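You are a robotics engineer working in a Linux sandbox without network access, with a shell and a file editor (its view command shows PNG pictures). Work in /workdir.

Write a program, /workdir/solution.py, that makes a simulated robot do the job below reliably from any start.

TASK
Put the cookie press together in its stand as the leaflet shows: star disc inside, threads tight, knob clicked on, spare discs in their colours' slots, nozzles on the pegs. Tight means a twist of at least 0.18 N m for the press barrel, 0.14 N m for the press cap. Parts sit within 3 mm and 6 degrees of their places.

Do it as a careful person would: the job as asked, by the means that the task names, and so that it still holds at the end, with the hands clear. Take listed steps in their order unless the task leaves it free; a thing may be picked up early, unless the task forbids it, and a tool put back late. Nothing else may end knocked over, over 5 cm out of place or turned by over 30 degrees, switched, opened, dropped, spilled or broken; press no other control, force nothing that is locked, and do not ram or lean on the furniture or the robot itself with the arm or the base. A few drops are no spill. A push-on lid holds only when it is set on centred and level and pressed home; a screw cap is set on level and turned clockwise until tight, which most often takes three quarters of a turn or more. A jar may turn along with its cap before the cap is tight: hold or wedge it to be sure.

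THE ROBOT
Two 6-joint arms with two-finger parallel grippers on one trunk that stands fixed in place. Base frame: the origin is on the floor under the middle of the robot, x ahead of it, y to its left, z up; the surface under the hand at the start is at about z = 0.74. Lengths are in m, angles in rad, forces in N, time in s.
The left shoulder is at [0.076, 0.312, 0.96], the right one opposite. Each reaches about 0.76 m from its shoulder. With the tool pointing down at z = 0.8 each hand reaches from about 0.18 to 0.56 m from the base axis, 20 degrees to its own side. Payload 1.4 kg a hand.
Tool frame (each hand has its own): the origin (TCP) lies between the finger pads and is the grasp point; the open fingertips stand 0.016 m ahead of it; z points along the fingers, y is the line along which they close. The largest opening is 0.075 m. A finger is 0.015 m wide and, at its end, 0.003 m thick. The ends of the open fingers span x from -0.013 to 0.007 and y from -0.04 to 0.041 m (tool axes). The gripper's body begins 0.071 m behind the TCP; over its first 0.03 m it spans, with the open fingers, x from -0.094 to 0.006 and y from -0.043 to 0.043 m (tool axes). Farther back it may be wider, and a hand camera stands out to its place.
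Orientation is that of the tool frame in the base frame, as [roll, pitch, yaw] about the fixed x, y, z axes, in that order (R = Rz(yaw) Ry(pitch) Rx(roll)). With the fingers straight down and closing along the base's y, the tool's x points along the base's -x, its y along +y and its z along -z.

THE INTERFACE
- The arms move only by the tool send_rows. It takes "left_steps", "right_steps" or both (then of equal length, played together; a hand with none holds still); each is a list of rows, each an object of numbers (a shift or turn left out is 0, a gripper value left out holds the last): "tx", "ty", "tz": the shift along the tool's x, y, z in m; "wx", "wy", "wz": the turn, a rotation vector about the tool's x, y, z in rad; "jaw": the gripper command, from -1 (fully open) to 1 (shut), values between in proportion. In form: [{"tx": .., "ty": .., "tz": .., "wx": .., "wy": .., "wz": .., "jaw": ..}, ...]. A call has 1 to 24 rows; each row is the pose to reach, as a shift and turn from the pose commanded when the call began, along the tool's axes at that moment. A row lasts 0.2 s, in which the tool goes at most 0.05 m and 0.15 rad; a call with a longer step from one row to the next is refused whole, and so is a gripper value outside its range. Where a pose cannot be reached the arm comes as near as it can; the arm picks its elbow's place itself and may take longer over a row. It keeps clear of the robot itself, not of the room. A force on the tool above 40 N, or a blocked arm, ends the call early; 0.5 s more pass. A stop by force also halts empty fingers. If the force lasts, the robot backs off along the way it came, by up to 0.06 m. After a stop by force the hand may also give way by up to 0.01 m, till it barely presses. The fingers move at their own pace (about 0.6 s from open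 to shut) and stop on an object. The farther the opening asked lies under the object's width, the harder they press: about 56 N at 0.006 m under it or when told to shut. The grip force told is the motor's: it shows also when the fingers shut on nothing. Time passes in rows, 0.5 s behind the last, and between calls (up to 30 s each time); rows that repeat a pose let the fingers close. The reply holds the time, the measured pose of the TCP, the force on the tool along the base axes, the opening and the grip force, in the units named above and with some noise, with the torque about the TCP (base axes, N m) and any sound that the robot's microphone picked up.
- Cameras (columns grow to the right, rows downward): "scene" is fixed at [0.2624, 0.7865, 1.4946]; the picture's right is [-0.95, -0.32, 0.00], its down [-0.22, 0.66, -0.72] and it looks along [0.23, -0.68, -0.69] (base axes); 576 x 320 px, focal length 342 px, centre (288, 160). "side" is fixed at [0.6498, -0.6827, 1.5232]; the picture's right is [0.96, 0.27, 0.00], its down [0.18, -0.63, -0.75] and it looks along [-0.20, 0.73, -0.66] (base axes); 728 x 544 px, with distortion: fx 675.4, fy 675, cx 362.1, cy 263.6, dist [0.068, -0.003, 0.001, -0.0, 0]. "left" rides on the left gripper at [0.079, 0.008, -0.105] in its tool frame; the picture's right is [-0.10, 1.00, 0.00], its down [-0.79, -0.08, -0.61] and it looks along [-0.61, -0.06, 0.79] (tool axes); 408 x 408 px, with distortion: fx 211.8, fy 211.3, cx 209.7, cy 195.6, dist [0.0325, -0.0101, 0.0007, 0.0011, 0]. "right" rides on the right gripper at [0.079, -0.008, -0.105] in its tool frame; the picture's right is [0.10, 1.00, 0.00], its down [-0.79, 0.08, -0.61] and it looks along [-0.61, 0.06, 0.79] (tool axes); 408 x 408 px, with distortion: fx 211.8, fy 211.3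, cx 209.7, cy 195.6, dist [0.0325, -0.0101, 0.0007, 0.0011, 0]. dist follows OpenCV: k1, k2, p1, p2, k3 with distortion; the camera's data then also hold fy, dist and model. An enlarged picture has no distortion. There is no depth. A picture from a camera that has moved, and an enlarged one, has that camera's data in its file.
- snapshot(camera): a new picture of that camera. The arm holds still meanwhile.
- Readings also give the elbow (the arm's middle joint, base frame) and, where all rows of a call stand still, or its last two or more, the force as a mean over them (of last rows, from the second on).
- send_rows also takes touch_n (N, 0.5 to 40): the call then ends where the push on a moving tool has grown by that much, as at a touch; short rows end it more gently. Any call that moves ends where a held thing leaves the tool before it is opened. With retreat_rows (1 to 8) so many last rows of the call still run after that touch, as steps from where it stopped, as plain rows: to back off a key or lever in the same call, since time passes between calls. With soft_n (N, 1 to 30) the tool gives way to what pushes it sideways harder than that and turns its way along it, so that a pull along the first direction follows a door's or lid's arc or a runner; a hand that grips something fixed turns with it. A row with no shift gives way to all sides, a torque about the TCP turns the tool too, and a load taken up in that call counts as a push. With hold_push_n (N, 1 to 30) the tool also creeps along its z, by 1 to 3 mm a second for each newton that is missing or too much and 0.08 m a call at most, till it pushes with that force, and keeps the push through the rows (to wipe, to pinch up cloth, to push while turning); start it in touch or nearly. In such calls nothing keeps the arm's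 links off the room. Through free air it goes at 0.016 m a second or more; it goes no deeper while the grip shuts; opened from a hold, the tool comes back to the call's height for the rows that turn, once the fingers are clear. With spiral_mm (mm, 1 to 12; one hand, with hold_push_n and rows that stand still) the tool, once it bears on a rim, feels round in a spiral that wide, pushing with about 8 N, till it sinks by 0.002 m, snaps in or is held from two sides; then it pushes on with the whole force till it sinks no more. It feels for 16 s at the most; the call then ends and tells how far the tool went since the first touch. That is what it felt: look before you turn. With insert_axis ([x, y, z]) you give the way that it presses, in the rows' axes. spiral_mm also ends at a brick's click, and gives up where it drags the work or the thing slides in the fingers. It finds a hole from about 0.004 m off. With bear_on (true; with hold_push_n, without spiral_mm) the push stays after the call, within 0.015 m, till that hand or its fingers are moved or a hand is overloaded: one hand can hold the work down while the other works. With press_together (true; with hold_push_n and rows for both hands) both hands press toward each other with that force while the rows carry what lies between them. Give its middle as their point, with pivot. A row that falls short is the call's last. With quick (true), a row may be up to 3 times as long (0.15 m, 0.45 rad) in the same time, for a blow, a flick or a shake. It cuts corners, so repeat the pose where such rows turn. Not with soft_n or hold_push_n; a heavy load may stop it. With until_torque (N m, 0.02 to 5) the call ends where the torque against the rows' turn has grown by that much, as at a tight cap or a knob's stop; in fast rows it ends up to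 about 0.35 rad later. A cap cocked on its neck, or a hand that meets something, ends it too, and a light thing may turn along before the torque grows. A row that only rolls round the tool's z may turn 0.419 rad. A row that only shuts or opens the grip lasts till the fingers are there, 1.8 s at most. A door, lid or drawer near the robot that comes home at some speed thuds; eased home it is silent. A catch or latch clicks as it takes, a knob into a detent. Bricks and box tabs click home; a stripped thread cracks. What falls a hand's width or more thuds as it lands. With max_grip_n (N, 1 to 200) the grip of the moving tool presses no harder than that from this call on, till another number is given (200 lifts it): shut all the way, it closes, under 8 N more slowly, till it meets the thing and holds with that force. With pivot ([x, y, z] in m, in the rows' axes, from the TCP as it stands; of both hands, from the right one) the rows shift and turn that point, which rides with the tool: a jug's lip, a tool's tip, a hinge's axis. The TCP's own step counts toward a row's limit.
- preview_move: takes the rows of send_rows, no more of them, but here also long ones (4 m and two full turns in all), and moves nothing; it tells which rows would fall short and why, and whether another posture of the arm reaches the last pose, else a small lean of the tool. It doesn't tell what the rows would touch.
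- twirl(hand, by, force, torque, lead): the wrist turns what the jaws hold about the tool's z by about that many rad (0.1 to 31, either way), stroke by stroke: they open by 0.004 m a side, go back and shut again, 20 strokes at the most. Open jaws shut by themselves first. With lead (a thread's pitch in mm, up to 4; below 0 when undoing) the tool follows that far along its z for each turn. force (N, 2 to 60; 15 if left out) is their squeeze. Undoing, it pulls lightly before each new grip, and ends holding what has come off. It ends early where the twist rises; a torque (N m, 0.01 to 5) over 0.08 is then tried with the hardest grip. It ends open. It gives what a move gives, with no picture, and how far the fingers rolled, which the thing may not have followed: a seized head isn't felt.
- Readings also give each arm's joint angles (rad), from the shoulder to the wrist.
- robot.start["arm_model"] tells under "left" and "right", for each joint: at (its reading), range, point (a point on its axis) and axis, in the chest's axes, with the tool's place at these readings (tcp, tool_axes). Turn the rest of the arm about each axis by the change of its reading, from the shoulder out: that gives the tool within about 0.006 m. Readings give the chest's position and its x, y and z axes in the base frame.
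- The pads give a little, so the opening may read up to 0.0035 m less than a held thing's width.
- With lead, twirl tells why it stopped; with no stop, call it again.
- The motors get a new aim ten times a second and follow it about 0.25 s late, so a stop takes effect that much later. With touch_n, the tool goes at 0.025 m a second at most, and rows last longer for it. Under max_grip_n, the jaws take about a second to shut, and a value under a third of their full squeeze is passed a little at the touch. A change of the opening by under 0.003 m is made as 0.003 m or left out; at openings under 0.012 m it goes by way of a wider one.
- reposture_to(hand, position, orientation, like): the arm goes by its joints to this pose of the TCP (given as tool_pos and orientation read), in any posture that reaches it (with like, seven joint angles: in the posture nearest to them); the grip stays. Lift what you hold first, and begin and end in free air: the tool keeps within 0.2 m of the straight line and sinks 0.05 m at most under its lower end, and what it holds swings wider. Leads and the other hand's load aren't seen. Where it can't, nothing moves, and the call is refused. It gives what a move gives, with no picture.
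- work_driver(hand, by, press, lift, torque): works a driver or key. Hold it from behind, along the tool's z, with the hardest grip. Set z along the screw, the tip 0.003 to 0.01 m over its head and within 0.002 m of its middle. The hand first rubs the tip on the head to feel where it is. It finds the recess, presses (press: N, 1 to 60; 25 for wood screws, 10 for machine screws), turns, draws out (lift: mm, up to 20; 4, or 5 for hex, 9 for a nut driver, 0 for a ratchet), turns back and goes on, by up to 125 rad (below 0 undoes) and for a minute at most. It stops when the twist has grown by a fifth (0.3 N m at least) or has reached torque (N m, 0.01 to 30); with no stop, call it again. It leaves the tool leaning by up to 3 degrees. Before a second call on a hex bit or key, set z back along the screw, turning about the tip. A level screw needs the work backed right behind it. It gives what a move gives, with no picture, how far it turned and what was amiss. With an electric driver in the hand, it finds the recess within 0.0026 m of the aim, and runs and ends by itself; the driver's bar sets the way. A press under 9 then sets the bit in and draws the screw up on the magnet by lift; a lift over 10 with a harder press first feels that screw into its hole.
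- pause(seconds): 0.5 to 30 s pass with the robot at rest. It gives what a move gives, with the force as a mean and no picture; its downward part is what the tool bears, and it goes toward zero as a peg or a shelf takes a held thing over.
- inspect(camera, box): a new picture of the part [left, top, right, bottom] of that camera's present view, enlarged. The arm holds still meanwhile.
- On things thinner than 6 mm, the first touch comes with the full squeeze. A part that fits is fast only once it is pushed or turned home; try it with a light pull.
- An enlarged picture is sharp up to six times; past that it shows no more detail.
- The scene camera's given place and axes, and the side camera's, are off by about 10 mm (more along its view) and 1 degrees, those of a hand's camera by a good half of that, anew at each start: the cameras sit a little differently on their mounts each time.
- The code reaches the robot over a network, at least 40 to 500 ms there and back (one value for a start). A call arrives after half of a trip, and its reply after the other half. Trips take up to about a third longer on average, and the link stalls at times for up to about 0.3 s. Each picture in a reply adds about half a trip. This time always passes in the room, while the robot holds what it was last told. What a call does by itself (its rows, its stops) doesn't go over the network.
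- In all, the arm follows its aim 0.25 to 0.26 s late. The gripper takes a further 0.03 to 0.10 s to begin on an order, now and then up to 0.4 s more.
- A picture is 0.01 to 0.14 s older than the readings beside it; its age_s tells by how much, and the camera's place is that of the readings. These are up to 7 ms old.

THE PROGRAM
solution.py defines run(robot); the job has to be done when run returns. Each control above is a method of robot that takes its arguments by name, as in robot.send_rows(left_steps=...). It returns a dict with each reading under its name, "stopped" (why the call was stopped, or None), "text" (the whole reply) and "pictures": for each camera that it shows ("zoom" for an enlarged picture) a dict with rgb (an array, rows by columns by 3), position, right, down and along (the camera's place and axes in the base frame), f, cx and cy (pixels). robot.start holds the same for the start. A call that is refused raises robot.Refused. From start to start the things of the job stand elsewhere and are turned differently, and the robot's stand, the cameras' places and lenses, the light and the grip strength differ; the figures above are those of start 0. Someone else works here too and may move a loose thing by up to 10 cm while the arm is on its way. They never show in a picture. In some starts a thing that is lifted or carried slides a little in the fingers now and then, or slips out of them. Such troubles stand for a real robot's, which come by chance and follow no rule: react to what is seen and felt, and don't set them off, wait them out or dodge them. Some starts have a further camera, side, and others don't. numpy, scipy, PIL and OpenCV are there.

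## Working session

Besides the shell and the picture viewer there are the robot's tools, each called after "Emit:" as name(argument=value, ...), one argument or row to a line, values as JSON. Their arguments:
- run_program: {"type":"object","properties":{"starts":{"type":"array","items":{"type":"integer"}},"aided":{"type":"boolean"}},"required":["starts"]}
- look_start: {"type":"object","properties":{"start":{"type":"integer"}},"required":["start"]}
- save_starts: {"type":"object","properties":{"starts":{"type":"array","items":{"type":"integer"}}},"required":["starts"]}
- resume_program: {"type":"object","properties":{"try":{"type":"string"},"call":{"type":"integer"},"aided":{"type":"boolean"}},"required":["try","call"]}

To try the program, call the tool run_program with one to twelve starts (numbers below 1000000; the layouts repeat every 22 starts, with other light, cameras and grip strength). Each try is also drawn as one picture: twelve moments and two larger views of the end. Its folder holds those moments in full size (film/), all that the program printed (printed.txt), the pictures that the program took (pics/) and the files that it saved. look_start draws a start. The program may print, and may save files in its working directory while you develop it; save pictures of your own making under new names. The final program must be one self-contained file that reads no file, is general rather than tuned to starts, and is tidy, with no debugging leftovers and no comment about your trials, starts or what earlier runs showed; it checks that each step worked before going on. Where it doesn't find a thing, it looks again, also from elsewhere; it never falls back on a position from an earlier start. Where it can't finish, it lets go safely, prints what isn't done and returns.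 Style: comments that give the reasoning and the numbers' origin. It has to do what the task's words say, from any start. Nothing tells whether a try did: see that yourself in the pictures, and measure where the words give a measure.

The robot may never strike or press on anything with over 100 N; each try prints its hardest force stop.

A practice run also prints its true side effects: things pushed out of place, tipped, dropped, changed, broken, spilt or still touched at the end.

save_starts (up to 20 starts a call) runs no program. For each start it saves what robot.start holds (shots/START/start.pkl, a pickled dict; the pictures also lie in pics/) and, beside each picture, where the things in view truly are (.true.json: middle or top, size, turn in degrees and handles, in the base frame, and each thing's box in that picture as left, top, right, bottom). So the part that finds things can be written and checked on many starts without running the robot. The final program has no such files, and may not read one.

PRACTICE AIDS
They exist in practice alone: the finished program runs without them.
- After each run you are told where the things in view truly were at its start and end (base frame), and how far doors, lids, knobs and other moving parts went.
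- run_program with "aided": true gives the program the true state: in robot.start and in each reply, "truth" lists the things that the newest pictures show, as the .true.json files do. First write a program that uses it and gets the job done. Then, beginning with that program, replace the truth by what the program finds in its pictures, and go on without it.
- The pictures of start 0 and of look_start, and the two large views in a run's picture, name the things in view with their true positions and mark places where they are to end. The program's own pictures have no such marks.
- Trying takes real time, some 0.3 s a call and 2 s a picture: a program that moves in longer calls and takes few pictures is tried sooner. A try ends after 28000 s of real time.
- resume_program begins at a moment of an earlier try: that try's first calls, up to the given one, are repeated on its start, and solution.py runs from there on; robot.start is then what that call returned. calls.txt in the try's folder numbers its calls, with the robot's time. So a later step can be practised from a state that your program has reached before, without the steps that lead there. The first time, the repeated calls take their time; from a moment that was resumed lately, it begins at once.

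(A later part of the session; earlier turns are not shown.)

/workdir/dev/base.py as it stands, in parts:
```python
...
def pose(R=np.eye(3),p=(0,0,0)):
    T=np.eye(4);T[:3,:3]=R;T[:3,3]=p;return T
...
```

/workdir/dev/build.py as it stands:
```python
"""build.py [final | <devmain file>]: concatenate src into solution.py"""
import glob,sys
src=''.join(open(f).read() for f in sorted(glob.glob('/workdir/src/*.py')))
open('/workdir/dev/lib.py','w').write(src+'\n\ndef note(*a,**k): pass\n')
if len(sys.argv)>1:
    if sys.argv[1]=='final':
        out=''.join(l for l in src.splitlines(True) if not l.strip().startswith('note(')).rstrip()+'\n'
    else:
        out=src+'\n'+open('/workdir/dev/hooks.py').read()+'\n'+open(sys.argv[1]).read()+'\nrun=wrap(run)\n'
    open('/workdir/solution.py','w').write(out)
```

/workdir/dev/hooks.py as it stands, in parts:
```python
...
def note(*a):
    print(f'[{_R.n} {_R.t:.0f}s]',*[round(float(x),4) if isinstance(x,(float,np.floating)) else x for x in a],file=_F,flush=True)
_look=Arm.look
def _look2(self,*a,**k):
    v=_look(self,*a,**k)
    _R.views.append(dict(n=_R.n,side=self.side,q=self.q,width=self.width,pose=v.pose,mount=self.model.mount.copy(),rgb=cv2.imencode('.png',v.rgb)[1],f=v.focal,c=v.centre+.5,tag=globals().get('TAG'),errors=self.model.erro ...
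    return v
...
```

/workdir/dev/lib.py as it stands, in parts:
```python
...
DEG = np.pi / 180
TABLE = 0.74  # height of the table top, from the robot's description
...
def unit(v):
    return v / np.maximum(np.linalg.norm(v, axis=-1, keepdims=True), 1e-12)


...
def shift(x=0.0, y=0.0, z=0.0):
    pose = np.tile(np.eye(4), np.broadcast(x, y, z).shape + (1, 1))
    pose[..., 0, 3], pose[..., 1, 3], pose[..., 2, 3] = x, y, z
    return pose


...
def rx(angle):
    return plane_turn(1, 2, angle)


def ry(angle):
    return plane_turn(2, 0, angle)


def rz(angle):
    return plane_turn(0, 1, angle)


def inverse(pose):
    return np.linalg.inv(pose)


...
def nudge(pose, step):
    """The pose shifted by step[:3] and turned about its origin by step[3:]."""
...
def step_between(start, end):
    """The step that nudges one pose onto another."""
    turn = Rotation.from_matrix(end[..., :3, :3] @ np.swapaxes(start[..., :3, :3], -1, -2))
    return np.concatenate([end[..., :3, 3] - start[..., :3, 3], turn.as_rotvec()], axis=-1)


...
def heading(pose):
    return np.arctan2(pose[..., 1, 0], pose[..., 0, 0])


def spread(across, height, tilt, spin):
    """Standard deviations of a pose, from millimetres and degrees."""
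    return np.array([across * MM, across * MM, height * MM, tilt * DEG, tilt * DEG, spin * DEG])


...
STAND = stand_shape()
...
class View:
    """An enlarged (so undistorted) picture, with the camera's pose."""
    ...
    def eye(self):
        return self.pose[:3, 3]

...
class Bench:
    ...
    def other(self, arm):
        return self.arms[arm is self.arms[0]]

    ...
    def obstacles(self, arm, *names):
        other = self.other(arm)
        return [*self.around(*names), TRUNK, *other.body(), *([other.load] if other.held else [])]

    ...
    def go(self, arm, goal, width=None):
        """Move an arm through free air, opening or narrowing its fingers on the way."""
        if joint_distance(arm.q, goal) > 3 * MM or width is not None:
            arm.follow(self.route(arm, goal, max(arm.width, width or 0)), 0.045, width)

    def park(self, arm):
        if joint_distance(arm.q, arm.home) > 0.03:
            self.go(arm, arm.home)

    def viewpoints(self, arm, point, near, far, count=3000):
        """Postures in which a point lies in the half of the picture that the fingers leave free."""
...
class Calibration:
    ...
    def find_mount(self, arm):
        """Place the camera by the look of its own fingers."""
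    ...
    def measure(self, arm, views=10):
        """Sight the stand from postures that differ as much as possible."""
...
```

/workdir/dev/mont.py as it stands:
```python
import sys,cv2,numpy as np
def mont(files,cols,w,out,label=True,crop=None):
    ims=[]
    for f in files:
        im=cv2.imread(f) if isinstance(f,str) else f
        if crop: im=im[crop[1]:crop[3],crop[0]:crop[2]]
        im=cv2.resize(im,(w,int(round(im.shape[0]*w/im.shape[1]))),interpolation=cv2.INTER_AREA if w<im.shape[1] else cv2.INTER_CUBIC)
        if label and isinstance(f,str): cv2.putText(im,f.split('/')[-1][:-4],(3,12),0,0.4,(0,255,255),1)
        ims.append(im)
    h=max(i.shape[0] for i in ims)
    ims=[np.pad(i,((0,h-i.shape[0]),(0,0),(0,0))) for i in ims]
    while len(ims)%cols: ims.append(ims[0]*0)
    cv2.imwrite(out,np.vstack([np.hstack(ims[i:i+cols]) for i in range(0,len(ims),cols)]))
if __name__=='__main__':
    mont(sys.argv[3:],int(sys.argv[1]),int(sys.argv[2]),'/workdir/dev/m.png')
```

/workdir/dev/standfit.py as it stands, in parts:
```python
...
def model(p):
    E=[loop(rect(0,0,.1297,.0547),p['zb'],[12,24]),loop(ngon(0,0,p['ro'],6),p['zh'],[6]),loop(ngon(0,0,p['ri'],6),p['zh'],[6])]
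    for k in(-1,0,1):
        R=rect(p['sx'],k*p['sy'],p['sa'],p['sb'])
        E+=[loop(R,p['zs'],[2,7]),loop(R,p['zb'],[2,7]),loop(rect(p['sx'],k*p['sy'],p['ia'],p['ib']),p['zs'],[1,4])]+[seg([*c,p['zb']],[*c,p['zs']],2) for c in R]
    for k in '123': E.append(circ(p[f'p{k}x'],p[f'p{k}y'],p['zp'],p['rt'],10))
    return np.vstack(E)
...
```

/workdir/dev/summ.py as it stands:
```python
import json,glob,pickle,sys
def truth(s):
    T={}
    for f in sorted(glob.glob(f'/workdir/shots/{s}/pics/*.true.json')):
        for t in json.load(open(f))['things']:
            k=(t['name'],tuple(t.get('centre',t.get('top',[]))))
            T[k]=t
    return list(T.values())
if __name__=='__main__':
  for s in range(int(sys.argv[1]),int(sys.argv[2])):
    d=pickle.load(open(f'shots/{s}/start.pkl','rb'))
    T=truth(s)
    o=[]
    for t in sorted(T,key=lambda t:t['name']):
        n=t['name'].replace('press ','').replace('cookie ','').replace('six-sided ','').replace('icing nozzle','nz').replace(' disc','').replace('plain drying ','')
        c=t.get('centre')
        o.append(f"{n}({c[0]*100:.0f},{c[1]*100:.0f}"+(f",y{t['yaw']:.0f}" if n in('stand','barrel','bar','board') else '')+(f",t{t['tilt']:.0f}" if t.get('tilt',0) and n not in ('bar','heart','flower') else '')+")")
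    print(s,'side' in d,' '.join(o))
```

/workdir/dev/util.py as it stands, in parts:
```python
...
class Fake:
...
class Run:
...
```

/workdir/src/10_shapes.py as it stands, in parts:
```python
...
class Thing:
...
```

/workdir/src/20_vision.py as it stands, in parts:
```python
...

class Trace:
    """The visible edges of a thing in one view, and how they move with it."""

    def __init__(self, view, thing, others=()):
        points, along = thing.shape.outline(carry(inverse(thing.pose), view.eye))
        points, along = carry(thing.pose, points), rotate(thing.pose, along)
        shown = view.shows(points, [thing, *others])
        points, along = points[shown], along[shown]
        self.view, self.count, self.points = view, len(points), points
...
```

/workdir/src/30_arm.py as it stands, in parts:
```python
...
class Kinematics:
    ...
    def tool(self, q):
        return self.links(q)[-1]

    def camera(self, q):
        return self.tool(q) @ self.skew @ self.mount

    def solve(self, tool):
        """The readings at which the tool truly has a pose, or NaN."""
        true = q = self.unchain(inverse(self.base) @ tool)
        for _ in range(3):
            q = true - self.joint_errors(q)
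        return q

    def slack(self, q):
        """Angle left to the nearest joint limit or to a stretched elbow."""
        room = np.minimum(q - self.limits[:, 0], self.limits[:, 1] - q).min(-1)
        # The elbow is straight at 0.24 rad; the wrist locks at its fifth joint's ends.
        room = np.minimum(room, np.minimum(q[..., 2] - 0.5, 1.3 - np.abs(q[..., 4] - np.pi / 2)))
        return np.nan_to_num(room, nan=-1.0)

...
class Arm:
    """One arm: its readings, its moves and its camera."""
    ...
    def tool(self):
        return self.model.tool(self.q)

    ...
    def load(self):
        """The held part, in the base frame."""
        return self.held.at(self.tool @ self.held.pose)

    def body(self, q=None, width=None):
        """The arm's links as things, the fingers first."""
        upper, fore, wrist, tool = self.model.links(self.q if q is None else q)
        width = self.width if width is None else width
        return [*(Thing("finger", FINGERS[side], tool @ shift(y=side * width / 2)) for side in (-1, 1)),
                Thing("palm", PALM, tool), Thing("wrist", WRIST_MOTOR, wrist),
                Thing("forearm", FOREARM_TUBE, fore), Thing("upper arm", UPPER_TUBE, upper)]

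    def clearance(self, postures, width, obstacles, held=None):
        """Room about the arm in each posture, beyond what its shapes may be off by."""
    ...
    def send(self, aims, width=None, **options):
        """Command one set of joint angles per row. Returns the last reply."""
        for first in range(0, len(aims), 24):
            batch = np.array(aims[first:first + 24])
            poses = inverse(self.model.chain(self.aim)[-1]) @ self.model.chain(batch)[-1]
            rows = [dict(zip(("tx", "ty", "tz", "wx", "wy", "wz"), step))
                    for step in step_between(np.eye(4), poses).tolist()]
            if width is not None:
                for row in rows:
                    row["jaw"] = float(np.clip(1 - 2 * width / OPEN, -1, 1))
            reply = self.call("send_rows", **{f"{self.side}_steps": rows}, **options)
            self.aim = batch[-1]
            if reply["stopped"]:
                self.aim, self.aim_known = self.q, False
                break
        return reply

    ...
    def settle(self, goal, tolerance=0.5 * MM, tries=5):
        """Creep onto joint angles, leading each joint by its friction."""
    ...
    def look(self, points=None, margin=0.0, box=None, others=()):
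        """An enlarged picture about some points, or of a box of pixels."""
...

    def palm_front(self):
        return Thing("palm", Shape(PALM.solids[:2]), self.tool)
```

```bash
cd /workdir; python3 - <<'E'
s=open('/workdir/src/30_arm.py').read()
s=s.replace('''    def palm_front(self):''','''    def panorama(self, others):
        """The half of the picture that the fingers leave free, from eight enlarged tiles."""
        size = len(self.picture["rgb"])
        tile = 0.28 * size
        tiles = [self.look(box=(x, y, x + tile, y + tile), others=others)
                 for y in (0, 0.9 * tile) for x in np.linspace(0, 0.999 * size - tile, 4)]
        focal = tiles[0].focal
        centre = np.max([view.centre * focal / view.focal for view in tiles], axis=0)
        extent = np.max([(view.size - view.centre) * focal / view.focal for view in tiles], axis=0)
        rgb = np.zeros((*(centre + extent).astype(int)[::-1], 3), np.uint8)
        for view in tiles:
            warp = np.c_[np.eye(2), -view.centre] * focal / view.focal + np.c_[np.zeros((2, 2)), centre]
            cv2.warpAffine(view.rgb, warp, rgb.shape[1::-1], rgb, cv2.INTER_LINEAR, cv2.BORDER_TRANSPARENT)
        picture = {"rgb": rgb, "f": focal, "cx": centre[0] + 0.5, "cy": centre[1] + 0.5}
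        return View(picture, tiles[0].pose, tiles[0].blockers)

    def palm_front(self):''')
open('/workdir/src/30_arm.py','w').write(s)
h=open('dev/hooks.py').read()
h=h.replace('''_look=Arm.look
def _look2(self,*a,**k):
    v=_look(self,*a,**k)
''','''_look=Arm.look;_pan=Arm.panorama
def _look2(self,*a,**k):
    v=_look(self,*a,**k)
    return v if 'box' in k else _keep(self,v)
Arm.panorama=lambda self,*a:_keep(self,_pan(self,*a))
def _keep(self,v):
''')
open('dev/hooks.py','w').write(h)
E
cat > dev/m1.py <<'E'
import sys;sys.path.insert(0,'/workdir/dev')
from summ import truth as saved_truth
EXTRA={}
def layout(robot):
    st=[t for t in robot.start['truth'] if 'stand' in t['name']][0]
    for s in range(22):
        T=saved_truth(s);u=[t for t in T if 'stand' in t['name']][0]
        if np.allclose(u['centre'],st['centre'],atol=.002): return T
def run(robot):
    global TAG
    T=layout(robot);EXTRA['T']=T
    st=[t for t in T if 'stand' in t['name']][0]
    b=Bench(robot);b.things['stand']=Thing('stand',STAND,shift(*st['centre'][:2],TABLE)@rz(st['yaw']*DEG))
    c=Calibration(b)
    for a in b.arms:
        sg=1 if a.side=='left' else -1
        TAG='mount';c.find_mount(a)
        for y in (.45,.12):
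            cam=shift(.25,sg*y,1.17)@ry(-48*DEG)@rz(np.pi/2)@rx(np.pi)
            q=a.model.solve(cam@inverse(a.model.mount));note('survey',q,a.model.slack(q))
            b.go(a,q);TAG='pan';a.panorama(b.other(a).body())
        TAG='cal';c.measure(a)
        note('stand',b.things['stand'].pose[:3,3],heading(b.things['stand'].pose)/DEG,st)
        for k in range(12):
            q0=a.q;tool=a.tool;d=b.random.normal(size=6)*spread(*([10,10,2,2] if k<6 else [1,1,.3,.3]))
            g=a.model.solve(nudge(tool,d))
            if a.model.slack(g)<=0: continue
            o=[]
            for i in range(3):
                a.settle(g,0.0001,1);o.append(step_between(a.tool,a.model.tool(g))[:3]*1000)
            note('settle',d[:3]*1000,*[x.round(1) for x in o],((g-a.q)/DEG).round(2))
        note(a.lag/DEG)
        for t in T:
            if 'size' not in t or t['size'][0]>.1 or (t['centre'][1]>st['centre'][1])!=(sg>0): continue
            p=np.array(t['centre']);ch=b.viewpoints(a,p,.2,.33,8000)
            if not len(ch): note('no view',t['name']);continue
            e=a.model.camera(ch)[:,:3,3]-p;el=unit(e)[:,2]
            for i in (el.argmin(),el.argmax()):
                b.go(a,ch[i]);TAG=(t['name'],t['centre']);a.look(p[None],max(t['size'])/2+.02)
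        b.park(a)
    EXTRA['sight']={a.side:c.sightings[a] for a in b.arms};EXTRA['stand']=b.things['stand'].pose
E
python3 dev/build.py dev/m1.py
```

```text
(no output)
```

Emit:
run_program(
  starts=[2],
  aided=true,
)

```text
start 2: the program ran to its end; ended at 48 s after 46 calls; force stops 0; side effects: none; picture: runs/009_start2/film.png
truly, at the start (base frame, m): cookie press stand middle [0.438, 0.05, 0.756], turned 15.0 degrees; six-sided press ring middle [0.473, 0.301, 0.76], turned 95.0 degrees; star disc middle [0.451, -0.26, 0.761], turned 102.0 degrees; heart disc middle [0.501, -0.264, 0.773], turned 82.0 degrees; flower disc middle [0.58, -0.275, 0.773], turned 82.0 degrees; bar disc middle [0.541, -0.269, 0.773], turned 82.0 degrees; press plunger middle [0.624, -0.146, 0.806], turned 73.0 degrees; icing nozzle middle [0.48, 0.369, 0.771], turned -22.0 degrees; icing nozzle middle [0.58, 0.34, 0.771], turned 65.0 degrees; icing nozzle middle [0.525, 0.404, 0.771], turned 83.0 degrees; press barrel middle [0.622, 0.409, 0.774], turned 163.0 degrees; press cap middle [0.583, 0.272, 0.758], turned -86.0 degrees; press knob middle [0.614, -0.302, 0.763], turned 90.0 degrees; plain drying board middle [0.537, 0.352, 0.745], turned -97.0 degrees; striped tea towel middle [0.57, -0.43, 0.763], its own corners [[0.57, -0.462, 0.741], [0.68, -0.37, 0.749], [0.567, -0.375, 0.779], [0.414, -0.519, 0.741]], 21% lying open; slotted drying board middle [0.528, -0.212, 0.752], turned -98.0 degrees
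truly, at the end (base frame, m): cookie press stand middle [0.438, 0.05, 0.756], turned 15.0 degrees; six-sided press ring middle [0.473, 0.301, 0.76], turned 95.0 degrees; star disc middle [0.451, -0.26, 0.761], turned 102.0 degrees; heart disc middle [0.501, -0.264, 0.773], turned 82.0 degrees; flower disc middle [0.58, -0.275, 0.773], turned 82.0 degrees; bar disc middle [0.541, -0.269, 0.773], turned 82.0 degrees; press plunger middle [0.624, -0.146, 0.806], turned 73.0 degrees; icing nozzle middle [0.48, 0.369, 0.771], turned -22.0 degrees; icing nozzle middle [0.58, 0.34, 0.771], turned 65.0 degrees; icing nozzle middle [0.525, 0.404, 0.771], turned 83.0 degrees; press barrel middle [0.622, 0.409, 0.774], turned 163.0 degrees; press cap middle [0.583, 0.272, 0.758], turned -86.0 degrees; press knob middle [0.614, -0.302, 0.763], turned 90.0 degrees; striped tea towel middle [0.57, -0.43, 0.763], its own corners [[0.57, -0.462, 0.741], [0.68, -0.37, 0.749], [0.567, -0.375, 0.779], [0.414, -0.519, 0.741]], 21% lying open; slotted drying board middle [0.528, -0.212, 0.752], turned -98.0 degrees
ply = self.call("send_rows", **{f"{self.side}_steps": rows}, **options)
  File "solution.py", line 710, in call
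    reply = getattr(self.robot, control)(**arguments)
  File "solution.py", line 1043, in f
    s.n+=1;t=time.time();o=getattr(s.r,name)(**k);s.simreal+=time.time()-t;s.t=o.get('t',s.t)
                           ~~~~~~~~~~~~~~~~~^^^^^
    return self._answer()
           ~~~~~~~~~~~~^^
Refused: row 1 steps farther than a row can; nothing moved
```

```bash
cd /workdir; cut -c1-220 runs/009_start2/log.txt | head -40; tail -3 runs/009_start2/calls.txt | cut -c1-400
```

```text
[1 0s] mount left 0.7683 [ 4.158  6.804 -6.332  0.123  0.059 -0.117]
[1 0s] survey [-0.497  0.313  1.006  1.667  1.485 -0.392] -0.1313
[3 2s]    << send_rows left hand out of reach, approached as far as the arm can: row 3 (row 3: joint 4 at its end (1 is at the shoulder); short by 0.02 m and 0.035 rad)
[11 2s] survey [0.524 0.338 0.972 1.677 1.657 0.616] -0.141
[21 6s] sight left 0.8462 318 [  9.305 -23.469   8.389  -1.472  -3.552  -4.319]
[23 10s] sight left 0.7676 246 [ 5.354 -0.709  1.171 -1.335 -0.809  0.533]
[25 15s] sight left 0.9165 240 [ 0.398 -5.658  2.549  0.132  0.119 -0.183]
[27 18s] sight left 0.8227 336 [ 0.388 -0.56  -1.427 -0.048  0.437  0.35 ]
[28 24s]    << send_rows left hand out of reach, approached as far as the arm can: row 24 (row 24: joint 6 at its end (1 is at the shoulder); short by 0.003 m and 0.07 rad)
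[30 26s] sight left 0.7999 322 [ 1.578  1.63  -0.177  0.28   0.031  0.154]
[31 27s]    << send_rows left hand out of reach, approached as far as the arm can: row 1 (row 1: joint 6 at its end (1 is at the shoulder); short by 0.037 m and 0.105 rad)
[33 30s] sight left 0.9538 103 [0.442 1.798 0.644 0.108 0.339 0.257]
[34 34s]    << send_rows left hand out of reach, approached as far as the arm can: row 14 (row 14: joint 6 at its end (1 is at the shoulder); short by 0.004 m and 0.14 rad)
[35 34s]    << send_rows left hand out of reach, approached as far as the arm can: row 1 (row 1: joint 6 at its end (1 is at the shoulder); short by 0.006 m and 0.122 rad)
[36 34s] sight left 0.8973 43 [ 3.303  0.996  0.495 -0.446 -0.24   0.017]
[38 37s] sight left 0.0 0 [0. 0. 0. 0. 0. 0.]
[40 41s] sight left 0.8771 319 [ 4.868  0.038  0.099  0.224 -0.609 -0.085]
[41 43s]    << send_rows left hand out of reach, approached as far as the arm can: row 6 (row 6: joint 6 at its end (1 is at the shoulder); short by 0.031 m and 0.175 rad)
[43 47s] sight left 0.0 0 [0. 0. 0. 0. 0. 0.]
[44 48s]    << send_rows left hand out of reach, approached as far as the arm can: row 1 (row 1: joint 4 at its end (1 is at the shoulder); short by 0.008 m and 0.017 rad)
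[45 48s] sight left 0.0 0 [0. 0. 0. 0. 0. 0.]
[45 48s] misfits [1.36  1.571 2.244 1.549 1.767 2.149] [ 0.001  0.    -0.532  0.144 -0.994  0.    -0.     0.313  0.696  3.277 -0.889  3.67   0.168 -0.262  0.598  0.234  0.259  0.067 -0.074  0.168  0.437 -0.117]
[45 48s] stand [0.421 0.044 0.74 ] 14.4432 {'name': 'cookie press stand', 'centre': [0.438, 0.05, 0.756], 'size': [0.26, 0.11, 0.032], 'yaw': 15.0, 'tilt': 0, 'foot_top_z': [0.74, 0.772], 'box': [355, 236, 433, 392]}
[46 48s] Traceback (most recent call last):
  File "solution.py", line 1067, in g
    try: f(_R)
         ~^^^^
  File "solution.py", line 1104, in run
    a.settle(g,0.0001,1);o.append(step_between(a.tool,a.model.tool(g))[:3]*1000)
    ~~~~~~~~^^^^^^^^^^^^
  File "solution.py", line 820, in settle
    self.send([goal + self.lag_toward(change)] * 2)
    ~~~~~~~~~^^^^^^^^^^^^^^^^^^^^^^^^^^^^^^^^^^^^^^
  File "solution.py", line 770, in send
    reply = self.call("send_rows", **{f"{self.side}_steps": rows}, **options)
  File "solution.py", line 710, in call
    reply = getattr(self.robot, control)(**arguments)
  File "solution.py", line 1043, in f
    s.n+=1;t=time.time();o=getattr(s.r,name)(**k);s.simreal+=time.time()-t;s.t=o.get('t',s.t)
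                           ~~~~~~~~~~~~~~~~~^^^^^
43 46.8 s inspect
44 47.6 s send_rows
45 47.8 s inspect
```

```bash
cd /workdir/dev; cat > t8.py <<'E'
from util import *
r=Run(9)
for n,name,k,o in r.log:
    if name!='inspect' : print(n,name,len(k.get('left_steps',[])),o['left_joint angles'],o['stopped'])
print(r.log[27][3]['text']);print(r.log[1][3]['text']);print(r.start['arm_model']['left']['range'])
v=[r.view(x) for x in r.views if x['tag']=='pan']
mont([x.rgb[...,::-1] for x in v],1,1450,'m.png')
E
python3 t8.py
```

```text
2 reposture_to 0 [-0.518, 0.084, 0.0, 1.695, 1.361, 1.581, -0.517] None
3 send_rows 4 [-0.504, 0.208, 0.0, 1.312, 1.515, 1.529, -0.443] None
12 send_rows 8 [0.569, 0.213, 0.0, 1.34, 1.517, 1.639, 0.623] None
22 send_rows 9 [0.419, 0.651, 0.0, 1.368, 1.185, 1.161, -0.586] None
24 send_rows 19 [1.199, 0.538, 0.0, 1.4, 1.237, 2.042, -1.813] None
26 send_rows 11 [1.41, 0.227, 0.0, 2.11, 0.635, 2.396, -0.464] None
28 send_rows 24 [1.213, -0.744, 0.0, 2.735, 0.321, 2.248, 2.044] None
29 send_rows 2 [1.194, -0.464, 0.0, 2.745, 0.264, 2.21, 2.056] None
31 send_rows 24 [1.194, -0.464, 0.0, 2.745, 0.264, 2.21, 2.056] None
32 send_rows 12 [0.986, 0.12, 0.0, 1.765, 1.117, 2.714, 0.84] None
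34 send_rows 24 [0.944, -0.241, 0.0, 2.222, 0.506, 2.545, 2.042] None
35 send_rows 5 [0.941, -0.244, 0.0, 2.227, 0.497, 2.539, 2.051] None
37 send_rows 10 [0.562, -0.515, 0.0, 2.211, 0.433, 2.135, 0.335] None
39 send_rows 13 [0.576, -0.44, 0.0, 2.079, 0.419, 2.028, -1.37] None
41 send_rows 24 [1.089, -0.265, 0.0, 2.239, -0.508, 2.887, -2.044] None
42 send_rows 16 [1.014, -0.183, 0.0, 1.304, 1.436, 2.635, 1.044] None
44 send_rows 9 [1.038, -0.082, 0.0, 1.216, 1.527, 2.669, 1.196] None
t: 24.2
left_tool_pos: [0.2241, 0.0716, 0.9703]
left_orientation: [-2.124, 0.04, -1.981]
left_wrist_force: [-1.4, -0.6, 0.2]
left_torque: [0.11, -0.01, 0.03]
left_gripper_width: 0.075
left_gripper_force: 0.1
left_joint angles: [1.213, -0.744, 0.0, 2.735, 0.321, 2.248, 2.044]
left_elbow: [0.0042, 0.4491, 1.154]
left hand out of reach, approached as far as the arm can: row 24 (row 24: joint 6 at its end (1 is at the shoulder); short by 0.003 m and 0.07 rad)
right_tool_pos: [0.2526, -0.4796, 0.9626]
right_orientation: [-3.135, -0.005, -3.142]
right_wrist_force: [1.2, -1.1, -0.1]
right_torque: [0.0, -0.01, 0.0]
right_gripper_width: 0.075
right_gripper_force: 0.0
right_joint angles: [-0.644, 0.098, 0.0, 1.794, 1.25, 1.58, -0.644]
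right_elbow: [0.0972, -0.3271, 1.2229]
left joints allow a turn about the tool's z of: [4.363, 0.0]
chest position: [0.0001, -0.0, 0.96]
chest axes: [[1.0, 0.0, 0.0], [0.0, 1.0, 0.0], [0.0, 0.0, 1.0]]
t: 1.1
left_tool_pos: [0.2711, 0.4474, 0.9913]
left_orientation: [3.131, -0.003, -3.141]
left_wrist_force: [0.2, -0.2, -0.8]
left_torque: [-0.01, 0.01, 0.0]
left_gripper_width: 0.075
left_gripper_force: 0.0
left_joint angles: [-0.518, 0.084, 0.0, 1.695, 1.361, 1.581, -0.517]
left_elbow: [0.0961, 0.3211, 1.2228]
right_tool_pos: [0.2526, -0.4795, 0.9625]
right_orientation: [-3.135, -0.005, -3.142]
right_wrist_force: [0.4, -0.3, -0.1]
right_torque: [-0.04, -0.01, 0.02]
right_gripper_width: 0.075
right_gripper_force: 0.0
right_joint angles: [-0.644, 0.098, 0.0, 1.794, 1.25, 1.58, -0.644]
right_elbow: [0.0972, -0.3271, 1.2229]
chest position: [0.0001, -0.0, 0.96]
chest axes: [[1.0, 0.0, 0.0], [0.0, 1.0, 0.0], [0.0, 0.0, 1.0]]
[[-2.58309, 3.01942], [-1.53589, 2.05949], [0.0, 0.0], [0.03491, 3.05433], [-1.53589, 1.53589], [0.03491, 3.10669], [-2.05949, 2.05949]]
```

View /workdir/dev/m.png

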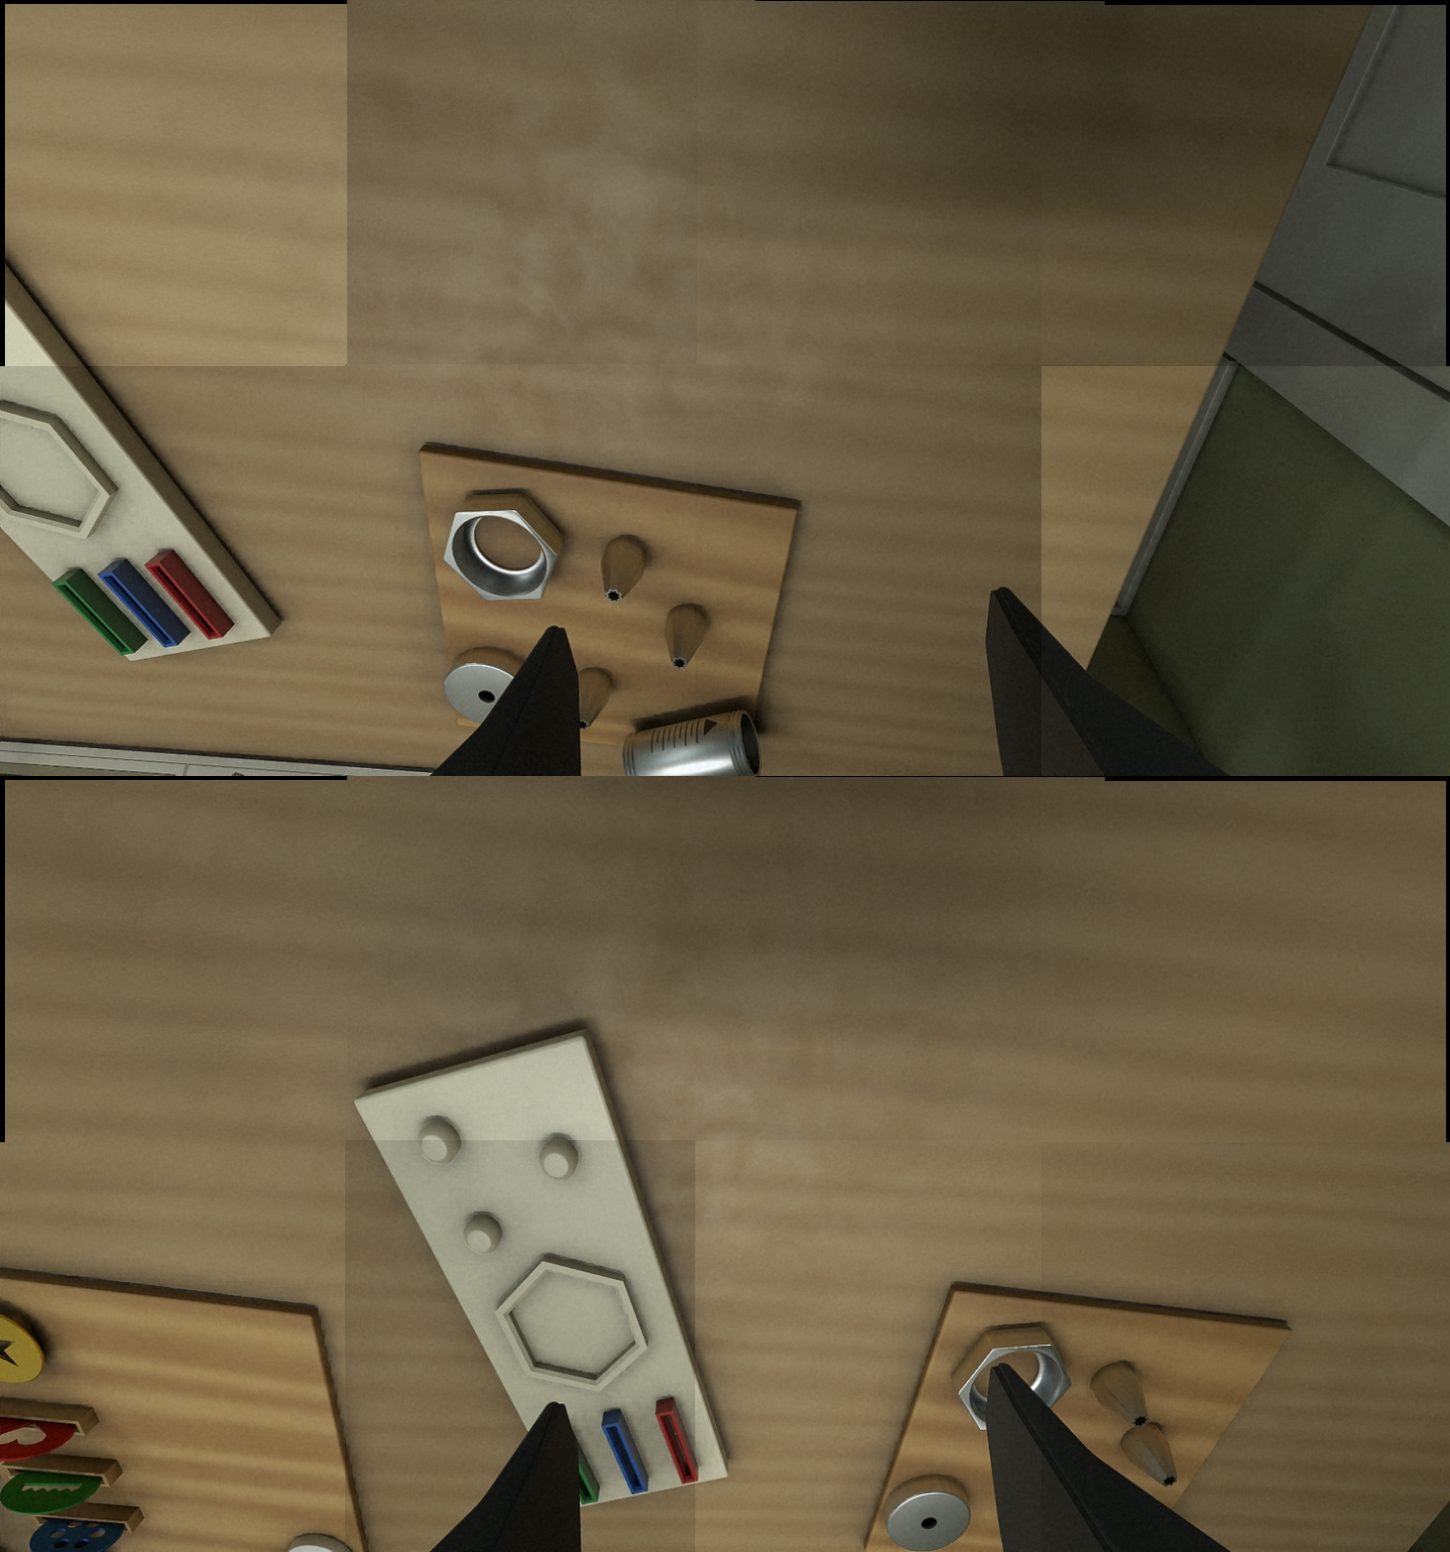

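```bash
cd /workdir/dev; cat > t8.py <<'E'
from util import *
r=Run(9)
print(r.start['left_tool_pos'],r.start['left_joint angles'],r.start['left_orientation']);print(r.log[1][2])
print(r.log[0][3]['text'])
E
python3 t8.py
```

```text
[0.271, 0.4474, 0.9913] [-0.518, 0.084, 0.0, 1.695, 1.361, 1.581, -0.517] [3.131, -0.003, -3.14]
{'hand': 'left', 'position': [0.27106760050759504, 0.4473901429515247, 0.9912207181427433], 'orientation': [3.131533096520218, -0.003546888623299216, -3.140179391448371], 'like': [-0.5184010250132691, 0.08331985569764637, 0.0, 1.694851757686629, 1.3615321340795394, 1.581294271722424, -0.5170155180155046]}
1.35 times; it has an f, cx and cy of its own
```

```bash
cd /workdir; python3 - <<'E'
s=open('/workdir/src/30_arm.py').read()
a=s.index('        focal = tiles[0].focal');b=s.index('    def palm_front')
s=s[:a]+'        return stitch(tiles)\n\n'+s[b:]
s=s.replace("for y in (0, 0.9 * tile)","for y in (0, 0.85 * tile)")
s=s.replace('''            if reply["stopped"]:
                self.aim, self.aim_known''','''            if "out of reach" in reply["text"]:
                reply["stopped"] = reply["stopped"] or "out of reach"
            if reply["stopped"]:
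                self.aim, self.aim_known''')
open('/workdir/src/30_arm.py','w').write(s)
s=open('/workdir/src/20_vision.py').read()
s=s.replace('''class Trace:''','''def stitch(tiles):
    """One view from overlapping ones of the same camera pose, their exposures evened out."""
    focal = tiles[0].focal
    centre = np.max([view.centre * focal / view.focal for view in tiles], axis=0) - 8
    extent = np.max([(view.size - view.centre) * focal / view.focal for view in tiles], axis=0) - 8
    size = (centre + extent).astype(int)
    total, weights = np.zeros((*size[::-1], 3), np.float32), np.full((*size[::-1], 1), 1e-9, np.float32)
    gains = []
    for view in tiles:
        warp = np.c_[np.eye(2), -view.centre] * focal / view.focal + np.c_[np.zeros((2, 2)), centre]
        rgb = cv2.warpAffine(np.float32(view.rgb), warp, size, borderMode=cv2.BORDER_REPLICATE)
        weight = cv2.warpAffine(np.float32(np.outer(*map(np.bartlett, view.size[::-1]))), warp, size)[..., None]
        shared = ((weight > 1e-3) & (weights > 1e-3))[..., 0]
        gains.append(np.median((total[shared] / weights[shared] + 1) / (rgb[shared] + 1), 0) if gains else np.ones(3))
        total += rgb * weight * np.float32(gains[-1])
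        weights += weight
    rgb = (total / weights / np.median(gains, axis=0)).clip(0, 255)
    picture = {"rgb": rgb, "f": focal, "cx": centre[0] + 0.5, "cy": centre[1] + 0.5}
    return View(picture, tiles[0].pose, tiles[0].blockers)


class Trace:''')
open('/workdir/src/20_vision.py','w').write(s)
E
cat > dev/t7.py <<'E'
from util import *
st=pickle.load(open('../shots/2/start.pkl','rb'))
b=Bench(Fake(st));a=b.arms[0]
for x,z,l in[(.17,1.17,58),(.2,1.17,56),(.2,1.14,56),(.17,1.14,58),(.22,1.2,55),(.15,1.1,62)]:
  for y in (.5,.42,.3,.18,.1):
    cam=shift(x,y,z)@ry(-l*DEG)@rz(np.pi/2)@rx(np.pi)
    q=a.model.solve(cam@inverse(a.model.mount));print(x,z,l,y,q,a.model.slack(q).round(2),a.clearance(q[None],0,b.obstacles(a)))
E
cd dev; python3 t7.py
```

```text
0.17 1.17 58 0.5 [-0.782  0.102  1.22   1.565  1.325 -0.653] -0.03 [0.022]
0.17 1.17 58 0.42 [-0.542 -0.102  1.428  1.51   1.392 -0.417] 0.03 [0.022]
0.17 1.17 58 0.3 [-0.015 -0.236  1.54   1.485  1.566  0.083] 0.05 [0.022]
0.17 1.17 58 0.18 [ 0.52  -0.114  1.439  1.508  1.743  0.59 ] 0.03 [0.022]
0.17 1.17 58 0.1 [0.767 0.084 1.24  1.559 1.813 0.832] -0.02 [0.022]
0.2 1.17 56 0.5 [-0.707  0.2    1.117  1.579  1.367 -0.584] -0.04 [0.022]
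0.2 1.17 56 0.42 [-0.478  0.006  1.339  1.513  1.427 -0.36 ] 0.02 [0.022]
0.2 1.17 56 0.3 [-0.013 -0.114  1.455  1.484  1.567  0.085] 0.05 [0.022]
0.2 1.17 56 0.18 [ 0.457 -0.005  1.35   1.51   1.709  0.534] 0.03 [0.022]
0.2 1.17 56 0.1 [0.692 0.182 1.14  1.572 1.771 0.764] -0.04 [0.022]
0.2 1.14 56 0.5 [-0.707  0.144  1.315  1.437  1.367 -0.584] 0.1 [0.022]
0.2 1.14 56 0.42 [-0.478 -0.042  1.515  1.384  1.427 -0.36 ] 0.15 [0.022]
0.2 1.14 56 0.3 [-0.013 -0.161  1.624  1.361  1.567  0.085] 0.17 [0.022]
0.2 1.14 56 0.18 [ 0.457 -0.053  1.526  1.382  1.709  0.534] 0.15 [0.022]
0.2 1.14 56 0.1 [0.692 0.127 1.335 1.432 1.771 0.764] 0.1 [0.022]
0.17 1.14 58 0.5 [-0.782  0.049  1.408  1.43   1.325 -0.653] 0.11 [0.022]
0.17 1.14 58 0.42 [-0.542 -0.151  1.6    1.387  1.392 -0.417] 0.15 [0.022]
0.17 1.14 58 0.3 [-0.015 -0.286  1.707  1.368  1.566  0.083] 0.17 [0.022]
0.17 1.14 58 0.18 [ 0.52  -0.163  1.61   1.385  1.743  0.59 ] 0.15 [0.022]
0.17 1.14 58 0.1 [0.767 0.031 1.426 1.426 1.813 0.832] 0.11 [0.022]
0.22 1.2 55 0.5 [-0.664  0.381  0.736  1.786  1.388 -0.545] -0.25 [0.022]
0.22 1.2 55 0.42 [-0.443  0.156  1.043  1.671  1.444 -0.328] -0.13 [0.022]
0.22 1.2 55 0.3 [-0.012  0.033  1.183  1.626  1.568  0.086] -0.09 [0.022]
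0.22 1.2 55 0.18 [0.423 0.144 1.057 1.666 1.693 0.504] -0.13 [0.022]
0.22 1.2 55 0.1 [0.649 0.357 0.771 1.772 1.751 0.724] -0.24 [0.022]
0.15 1.1 62 0.5 [-0.853 -0.068  1.665  1.257  1.257 -0.71 ] 0.28 [0.022]
0.15 1.1 62 0.42 [-0.607 -0.285  1.848  1.226  1.335 -0.468] 0.31 [0.022]
0.15 1.1 62 0.3 [-0.017 -0.446  1.954  1.212  1.564  0.081] 0.32 [0.022]
0.15 1.1 62 0.18 [ 0.583 -0.3    1.858  1.225  1.799  0.639] 0.31 [0.022]
0.15 1.1 62 0.1 [ 0.838 -0.086  1.682  1.254  1.88   0.889] 0.28 [0.022]
```

```bash
cd /workdir; sed -i 's/for y in (.45,.12)/for y in (.48,.12)/; s/shift(.25,sg\*y,1.17)@ry(-48\*DEG)/shift(.19,sg*y,1.14)@ry(-57*DEG)/; s/b.go(a,q);TAG=.pan./b.go(a,q,0.);TAG="pan"/' dev/m1.py; python3 dev/build.py dev/m1.py
```

```text
(no output)
```

Emit:
run_program(
  starts=[2],
  aided=true,
)

```text
start 2: the program ran to its end; ended at 288 s after 208 calls; force stops 0; side effects: none; picture: runs/010_start2/film.png
truly, at the start (base frame, m): cookie press stand middle [0.438, 0.05, 0.756], turned 15.0 degrees; six-sided press ring middle [0.473, 0.301, 0.76], turned 95.0 degrees; star disc middle [0.451, -0.26, 0.761], turned 102.0 degrees; heart disc middle [0.501, -0.264, 0.773], turned 82.0 degrees; flower disc middle [0.58, -0.275, 0.773], turned 82.0 degrees; bar disc middle [0.541, -0.269, 0.773], turned 82.0 degrees; press plunger middle [0.624, -0.146, 0.806], turned 73.0 degrees; icing nozzle middle [0.48, 0.369, 0.771], turned -22.0 degrees; icing nozzle middle [0.58, 0.34, 0.771], turned 65.0 degrees; icing nozzle middle [0.525, 0.404, 0.771], turned 83.0 degrees; press barrel middle [0.622, 0.409, 0.774], turned 163.0 degrees; press cap middle [0.583, 0.272, 0.758], turned -86.0 degrees; press knob middle [0.614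, -0.302, 0.763], turned 90.0 degrees; plain drying board middle [0.537, 0.352, 0.745], turned -97.0 degrees; striped tea towel middle [0.57, -0.43, 0.763], its own corners [[0.57, -0.462, 0.741], [0.68, -0.37, 0.749], [0.567, -0.375, 0.779], [0.414, -0.519, 0.741]], 21% lying open; slotted drying board middle [0.528, -0.212, 0.752], turned -98.0 degrees
truly, at the end (base frame, m): cookie press stand middle [0.438, 0.05, 0.756], turned 15.0 degrees; six-sided press ring middle [0.473, 0.301, 0.76], turned 95.0 degrees; star disc middle [0.451, -0.26, 0.761], turned 102.0 degrees; heart disc middle [0.501, -0.264, 0.773], turned 82.0 degrees; flower disc middle [0.58, -0.275, 0.773], turned 82.0 degrees; bar disc middle [0.541, -0.269, 0.773], turned 82.0 degrees; press plunger middle [0.624, -0.146, 0.806], turned 73.0 degrees; icing nozzle middle [0.48, 0.369, 0.771], turned -22.0 degrees; icing nozzle middle [0.58, 0.34, 0.771], turned 65.0 degrees; icing nozzle middle [0.525, 0.404, 0.771], turned 83.0 degrees; press barrel middle [0.622, 0.409, 0.774], turned 163.0 degrees; press cap middle [0.583, 0.272, 0.758], turned -86.0 degrees; press knob middle [0.614, -0.302, 0.763], turned 90.0 degrees; striped tea towel middle [0.57, -0.43, 0.763], its own corners [[0.57, -0.462, 0.741], [0.68, -0.37, 0.749], [0.567, -0.375, 0.779], [0.414, -0.519, 0.741]], 21% lying open; plain drying board middle [0.537, 0.352, 0.745], turned -97.0 degrees; slotted drying board middle [0.528, -0.212, 0.752], turned -98.0 degrees
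```

```bash
cd /workdir; cut -c1-250 runs/010_start2/log.txt
```

```text
[1 0s] mount left 0.7683 [ 4.158  6.804 -6.332  0.123  0.059 -0.117]
[1 0s] survey [-0.713  0.061  1.383  1.442  1.353 -0.586] 0.0939
[11 2s] survey [0.659 0.009 1.438 1.425 1.771 0.73 ] 0.1105
[21 6s] sight left 0.843 339 [ 12.403 -22.079  12.573  -0.854  -3.376  -3.836]
[23 11s] sight left 0.8836 297 [ 2.694  5.771 -0.718 -0.158 -1.128 -0.02 ]
[26 18s] sight left 0.8003 315 [ 1.419 -3.711  2.148 -0.341 -0.737 -0.056]
[28 22s] sight left 0.7766 334 [-1.179  0.866 -0.681  0.189  0.371 -0.051]
[30 26s] sight left 0.7973 332 [-0.758  2.012 -2.207  0.223  0.302  0.312]
[32 28s] sight left 0.8495 335 [-3.146 -1.44   1.33   0.166  0.173 -0.198]
[34 34s] sight left 0.8572 333 [-2.51  -1.979  0.969 -0.231  0.52  -0.48 ]
[36 38s] sight left 0.8907 308 [-0.421 -0.066  0.592  0.077  0.342  0.077]
[38 41s] sight left 0.8214 334 [ 0.131  1.145  0.109 -0.131  0.164  0.191]
[40 47s] sight left 0.8706 300 [ 0.793  1.87  -1.38   0.203  0.042  0.184]
[43 55s] sight left 0.8449 324 [-0.475  1.667 -3.88   0.595  0.358 -0.092]
[43 55s] misfits [1.655 1.198 2.692 1.37  1.215 2.95  3.684 1.257 1.688 1.442 3.417] [ 0.003 -0.     0.596 -0.093 -0.874  0.    -0.     0.538  0.782  3.211 -0.894  3.657  0.362 -0.61   0.418  0.438  0.399 -0.023 -0.304 -0.053  0.371 -0.01 ]
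[43 55s] stand [0.421 0.044 0.74 ] 14.3053 {'name': 'cookie press stand', 'centre': [0.438, 0.05, 0.756], 'size': [0.26, 0.11, 0.032], 'yaw': 15.0, 'tilt': 0, 'foot_top_z': [0.74, 0.772], 'box': [355, 236, 433, 392]}
[46 58s] settle [-4.759 -8.957  0.855] [-0.5  0.7 -1.4] [0.3 0.2 2.5] [-0.1 -0.7  0.5] [-0.05 -0.07 -0.03 -0.08 -0.25 -0.02]
[49 61s] settle [  2.437 -14.75   -4.2  ] [-0.6  1.5  0. ] [ 0.2  0.4 -0.7] [-0.2 -0.3  0.7] [ 0.07 -0.2  -0.01 -0.01 -0.05  0.22]
[52 64s] settle [ 4.336 -6.442  3.094] [ 0.6 -1.1  2. ] [ 0.1 -0.2  0.1] [0.6 0.2 0.5] [ 0.13  0.09 -0.04 -0.07  0.39 -0.14]
[55 68s] settle [ -2.435 -11.013  -1.583] [ 0.8 -0.   0.1] [-0.2  0.3 -0.1] [ 0.3 -1.1  0.1] [-0.    0.27 -0.1  -0.18 -0.14 -0.27]
[58 70s] settle [-15.8     6.89  -16.086] [0.7 1.  1.5] [-1.1 -1.6 -0. ] [-0.4  0.3  0.1] [ 0.01 -0.14 -0.04  0.24 -0.05  0.02]
[61 74s] settle [-6.924  2.44   4.794] [-1.2 -2.   1.2] [-0.5 -0.2 -1. ] [ 0.7  0.8 -0.5] [-0.3  -0.11  0.2  -0.14 -0.05 -0.42]
[64 77s] settle [-1.273  1.104  1.512] [ 1.1  1.2 -0.3] [-0.7 -0.9 -0.6] [-1.  -2.1  0.6] [ 0.23  0.   -0.1  -0.11 -0.4  -0.07]
[67 80s] settle [-0.558  0.735  0.412] [1.2 0.1 1.3] [1.2 0.3 0.2] [ 0.3 -0.6  0.5] [ 0.21 -0.06  0.11 -0.3   0.27 -0.11]
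[70 83s] settle [0.145 1.069 0.502] [-0.  -0.4 -0.5] [-0.3 -0.4 -0.7] [ 0.2  0.1 -0. ] [-0.1  -0.08  0.08 -0.09 -0.04 -0.13]
[73 86s] settle [-0.533  0.42   0.335] [-1.  -0.6 -1.5] [ 0.9  1.1 -0.2] [0.5 0.6 0.4] [-0.39 -0.4   0.14 -0.01 -0.25 -0.39]
[76 89s] settle [-0.485 -0.054  0.567] [-0.5  0.  -0.7] [-0.4 -0.6  0.5] [0.5 0.6 0.5] [-0.05 -0.19  0.04  0.04  0.2  -0.17]
[79 93s] settle [ 2.554 -1.237  2.183] [-0.8  1.9 -0.7] [-1.9 -0.4 -2.3] [0.9 1.3 0.5] [ 0.08 -0.02 -0.02  0.06  0.64  0.22]
[79 93s] [[-0.217 -0.198 -0.559 -0.298 -0.147 -0.168]
 [ 0.099 -0.17   0.356  0.598  0.127  0.295]]
[105 145s] mount right 0.8112 [-2.842  0.842 -1.189  0.085  0.078 -0.102]
[105 145s] survey [-0.676  0.067  1.383  1.427  1.364 -0.551] 0.1091
[115 147s] survey [0.657 0.05  1.402 1.422 1.773 0.727] 0.1139
[125 151s] sight right 0.7636 336 [56.285 24.882 31.672  4.985 -3.676 -6.19 ]
[127 156s] sight right 0.74 323 [-6.308  3.185 -3.607  0.166  1.021  0.018]
[129 160s] sight right 0.8464 316 [-0.139  3.24   0.973  0.503 -0.377  0.361]
[131 164s] sight right 0.7598 334 [-1.719  2.231  0.44  -0.051  0.118 -0.093]
[133 167s] sight right 0.7789 326 [ 2.504 -1.569 -2.17  -0.129 -0.148 -0.508]
[135 170s] sight right 0.8703 326 [-1.524 -1.497 -2.175 -0.286 -0.     0.064]
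[138 179s] sight right 0.8184 308 [ 1.508 -0.041  1.253 -0.236 -0.436  0.057]
[140 182s] sight right 0.8272 336 [-2.245 -0.272 -0.87  -0.145  0.084  0.002]
[142 184s] sight right 0.8585 333 [-2.916  1.574 -0.812  0.251  0.524  0.323]
[145 192s] sight right 0.8828 274 [ 0.725  1.946  1.577 -0.141 -0.101  0.116]
[147 195s] sight right 0.8599 305 [ 0.571 -0.119  1.126 -0.292 -0.331 -0.207]
[147 195s] misfits [2.066 2.001 2.388 2.903 2.308 2.331 1.479 1.796 2.995 1.895 2.034] [ 0.929  0.497 -0.624 -1.013 -0.302 -0.04  -0.364 -0.279  0.397  4.254 -0.705 -6.715  0.222  0.116  0.412  0.196  0.197  0.095  0.039 -0.073  0.02  -0.182]
[147 195s] stand [0.421 0.046 0.74 ] 14.6034 {'name': 'cookie press stand', 'centre': [0.438, 0.05, 0.756], 'size': [0.26, 0.11, 0.032], 'yaw': 15.0, 'tilt': 0, 'foot_top_z': [0.74, 0.772], 'box': [355, 236, 433, 392]}
[150 199s] settle [ 2.778 13.413 12.157] [ 0.6  1.1 -0.1] [0.3 0.8 0.3] [-0.8 -1.8  0.3] [ 0.08 -0.07  0.27  0.35  0.32  0.09]
[153 202s] settle [-27.757  18.889  -9.687] [ 3.4 -0.4  2.2] [-1.  -3.4 -4.5] [1.3 0.9 2. ] [-0.13 -0.1  -0.35 -0.06 -0.06 -0.09]
[156 205s] settle [ 3.887 13.182  6.434] [ 1.2  0.7 -0. ] [-0.8 -2.1 -0.3] [0.3 0.1 2.9] [-0.04 -0.68  0.57 -0.44 -0.02 -0.1 ]
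[159 208s] settle [-4.311  7.205  8.879] [-3.  -0.  -2.1] [-1.3 -0.5 -1.3] [ 0.1 -1.4 -1.9] [-0.05 -0.38  1.19 -0.62  0.04  0.01]
[162 211s] settle [ -2.554   0.803 -16.151] [-0.6 -1.7 -1.9] [-0.3  0.2  0.3] [ 0.2 -0.7  2.7] [-0.03 -0.07 -0.44  0.65  0.06 -0.03]
[165 214s] settle [-4.598 -3.815 -2.042] [ 0.  -0.4 -4.1] [-2.  -0.2  0.2] [ 0.4  0.7 -1.5] [-0.01 -0.09  0.49 -0.72  0.   -0.12]
[168 217s] settle [ 0.673 -1.494 -0.658] [-1.2  0.5 -0.9] [ 0.6 -0.4 -1.2] [ 0.1  1.  -0.6] [ 0.02  0.37 -0.54  0.22 -0.03 -0.08]
[171 220s] settle [ 0.708 -0.114  1.59 ] [ 0.5  0.3 -1.2] [0.1 0.4 1.6] [-0.2  0.8  0.3] [ 0.06  0.1  -0.24  0.05  0.06  0.15]
[174 223s] settle [ 1.015  0.887 -1.568] [ 0.2 -1.  -0.6] [ 0.2 -0.9  0.8] [ 0.2 -1.   0.9] [-0.06  0.01 -0.22  0.46 -0.01 -0.05]
[177 226s] settle [ 0.865 -0.334 -1.022] [ 1.1  1.6 -1.5] [0.3 0.8 4. ] [0.4 0.6 0.2] [-0.09 -0.07 -0.08 -0.13 -0.29 -0.09]
[180 230s] settle [-0.877 -0.744  1.517] [-0.1 -1.1 -3.6] [-0.2 -0.2  0.9] [0.8 0.4 0.7] [-0.11 -0.17  0.1  -0.3  -0.1  -0.11]
[183 233s] settle [ 0.384 -0.927 -0.096] [ 0.2  0.2 -0.8] [0.4 1.1 1.9] [-0.9  0.9  0.6] [ 0.11  0.12 -0.4   0.3  -0.06  0.19]
[183 233s] [[-0.096 -1.009 -0.659 -0.042 -0.335 -0.228]
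 [ 0.175  0.714  0.336  0.335  0.342  0.175]]
[208 288s] real 202 in calls 192
```

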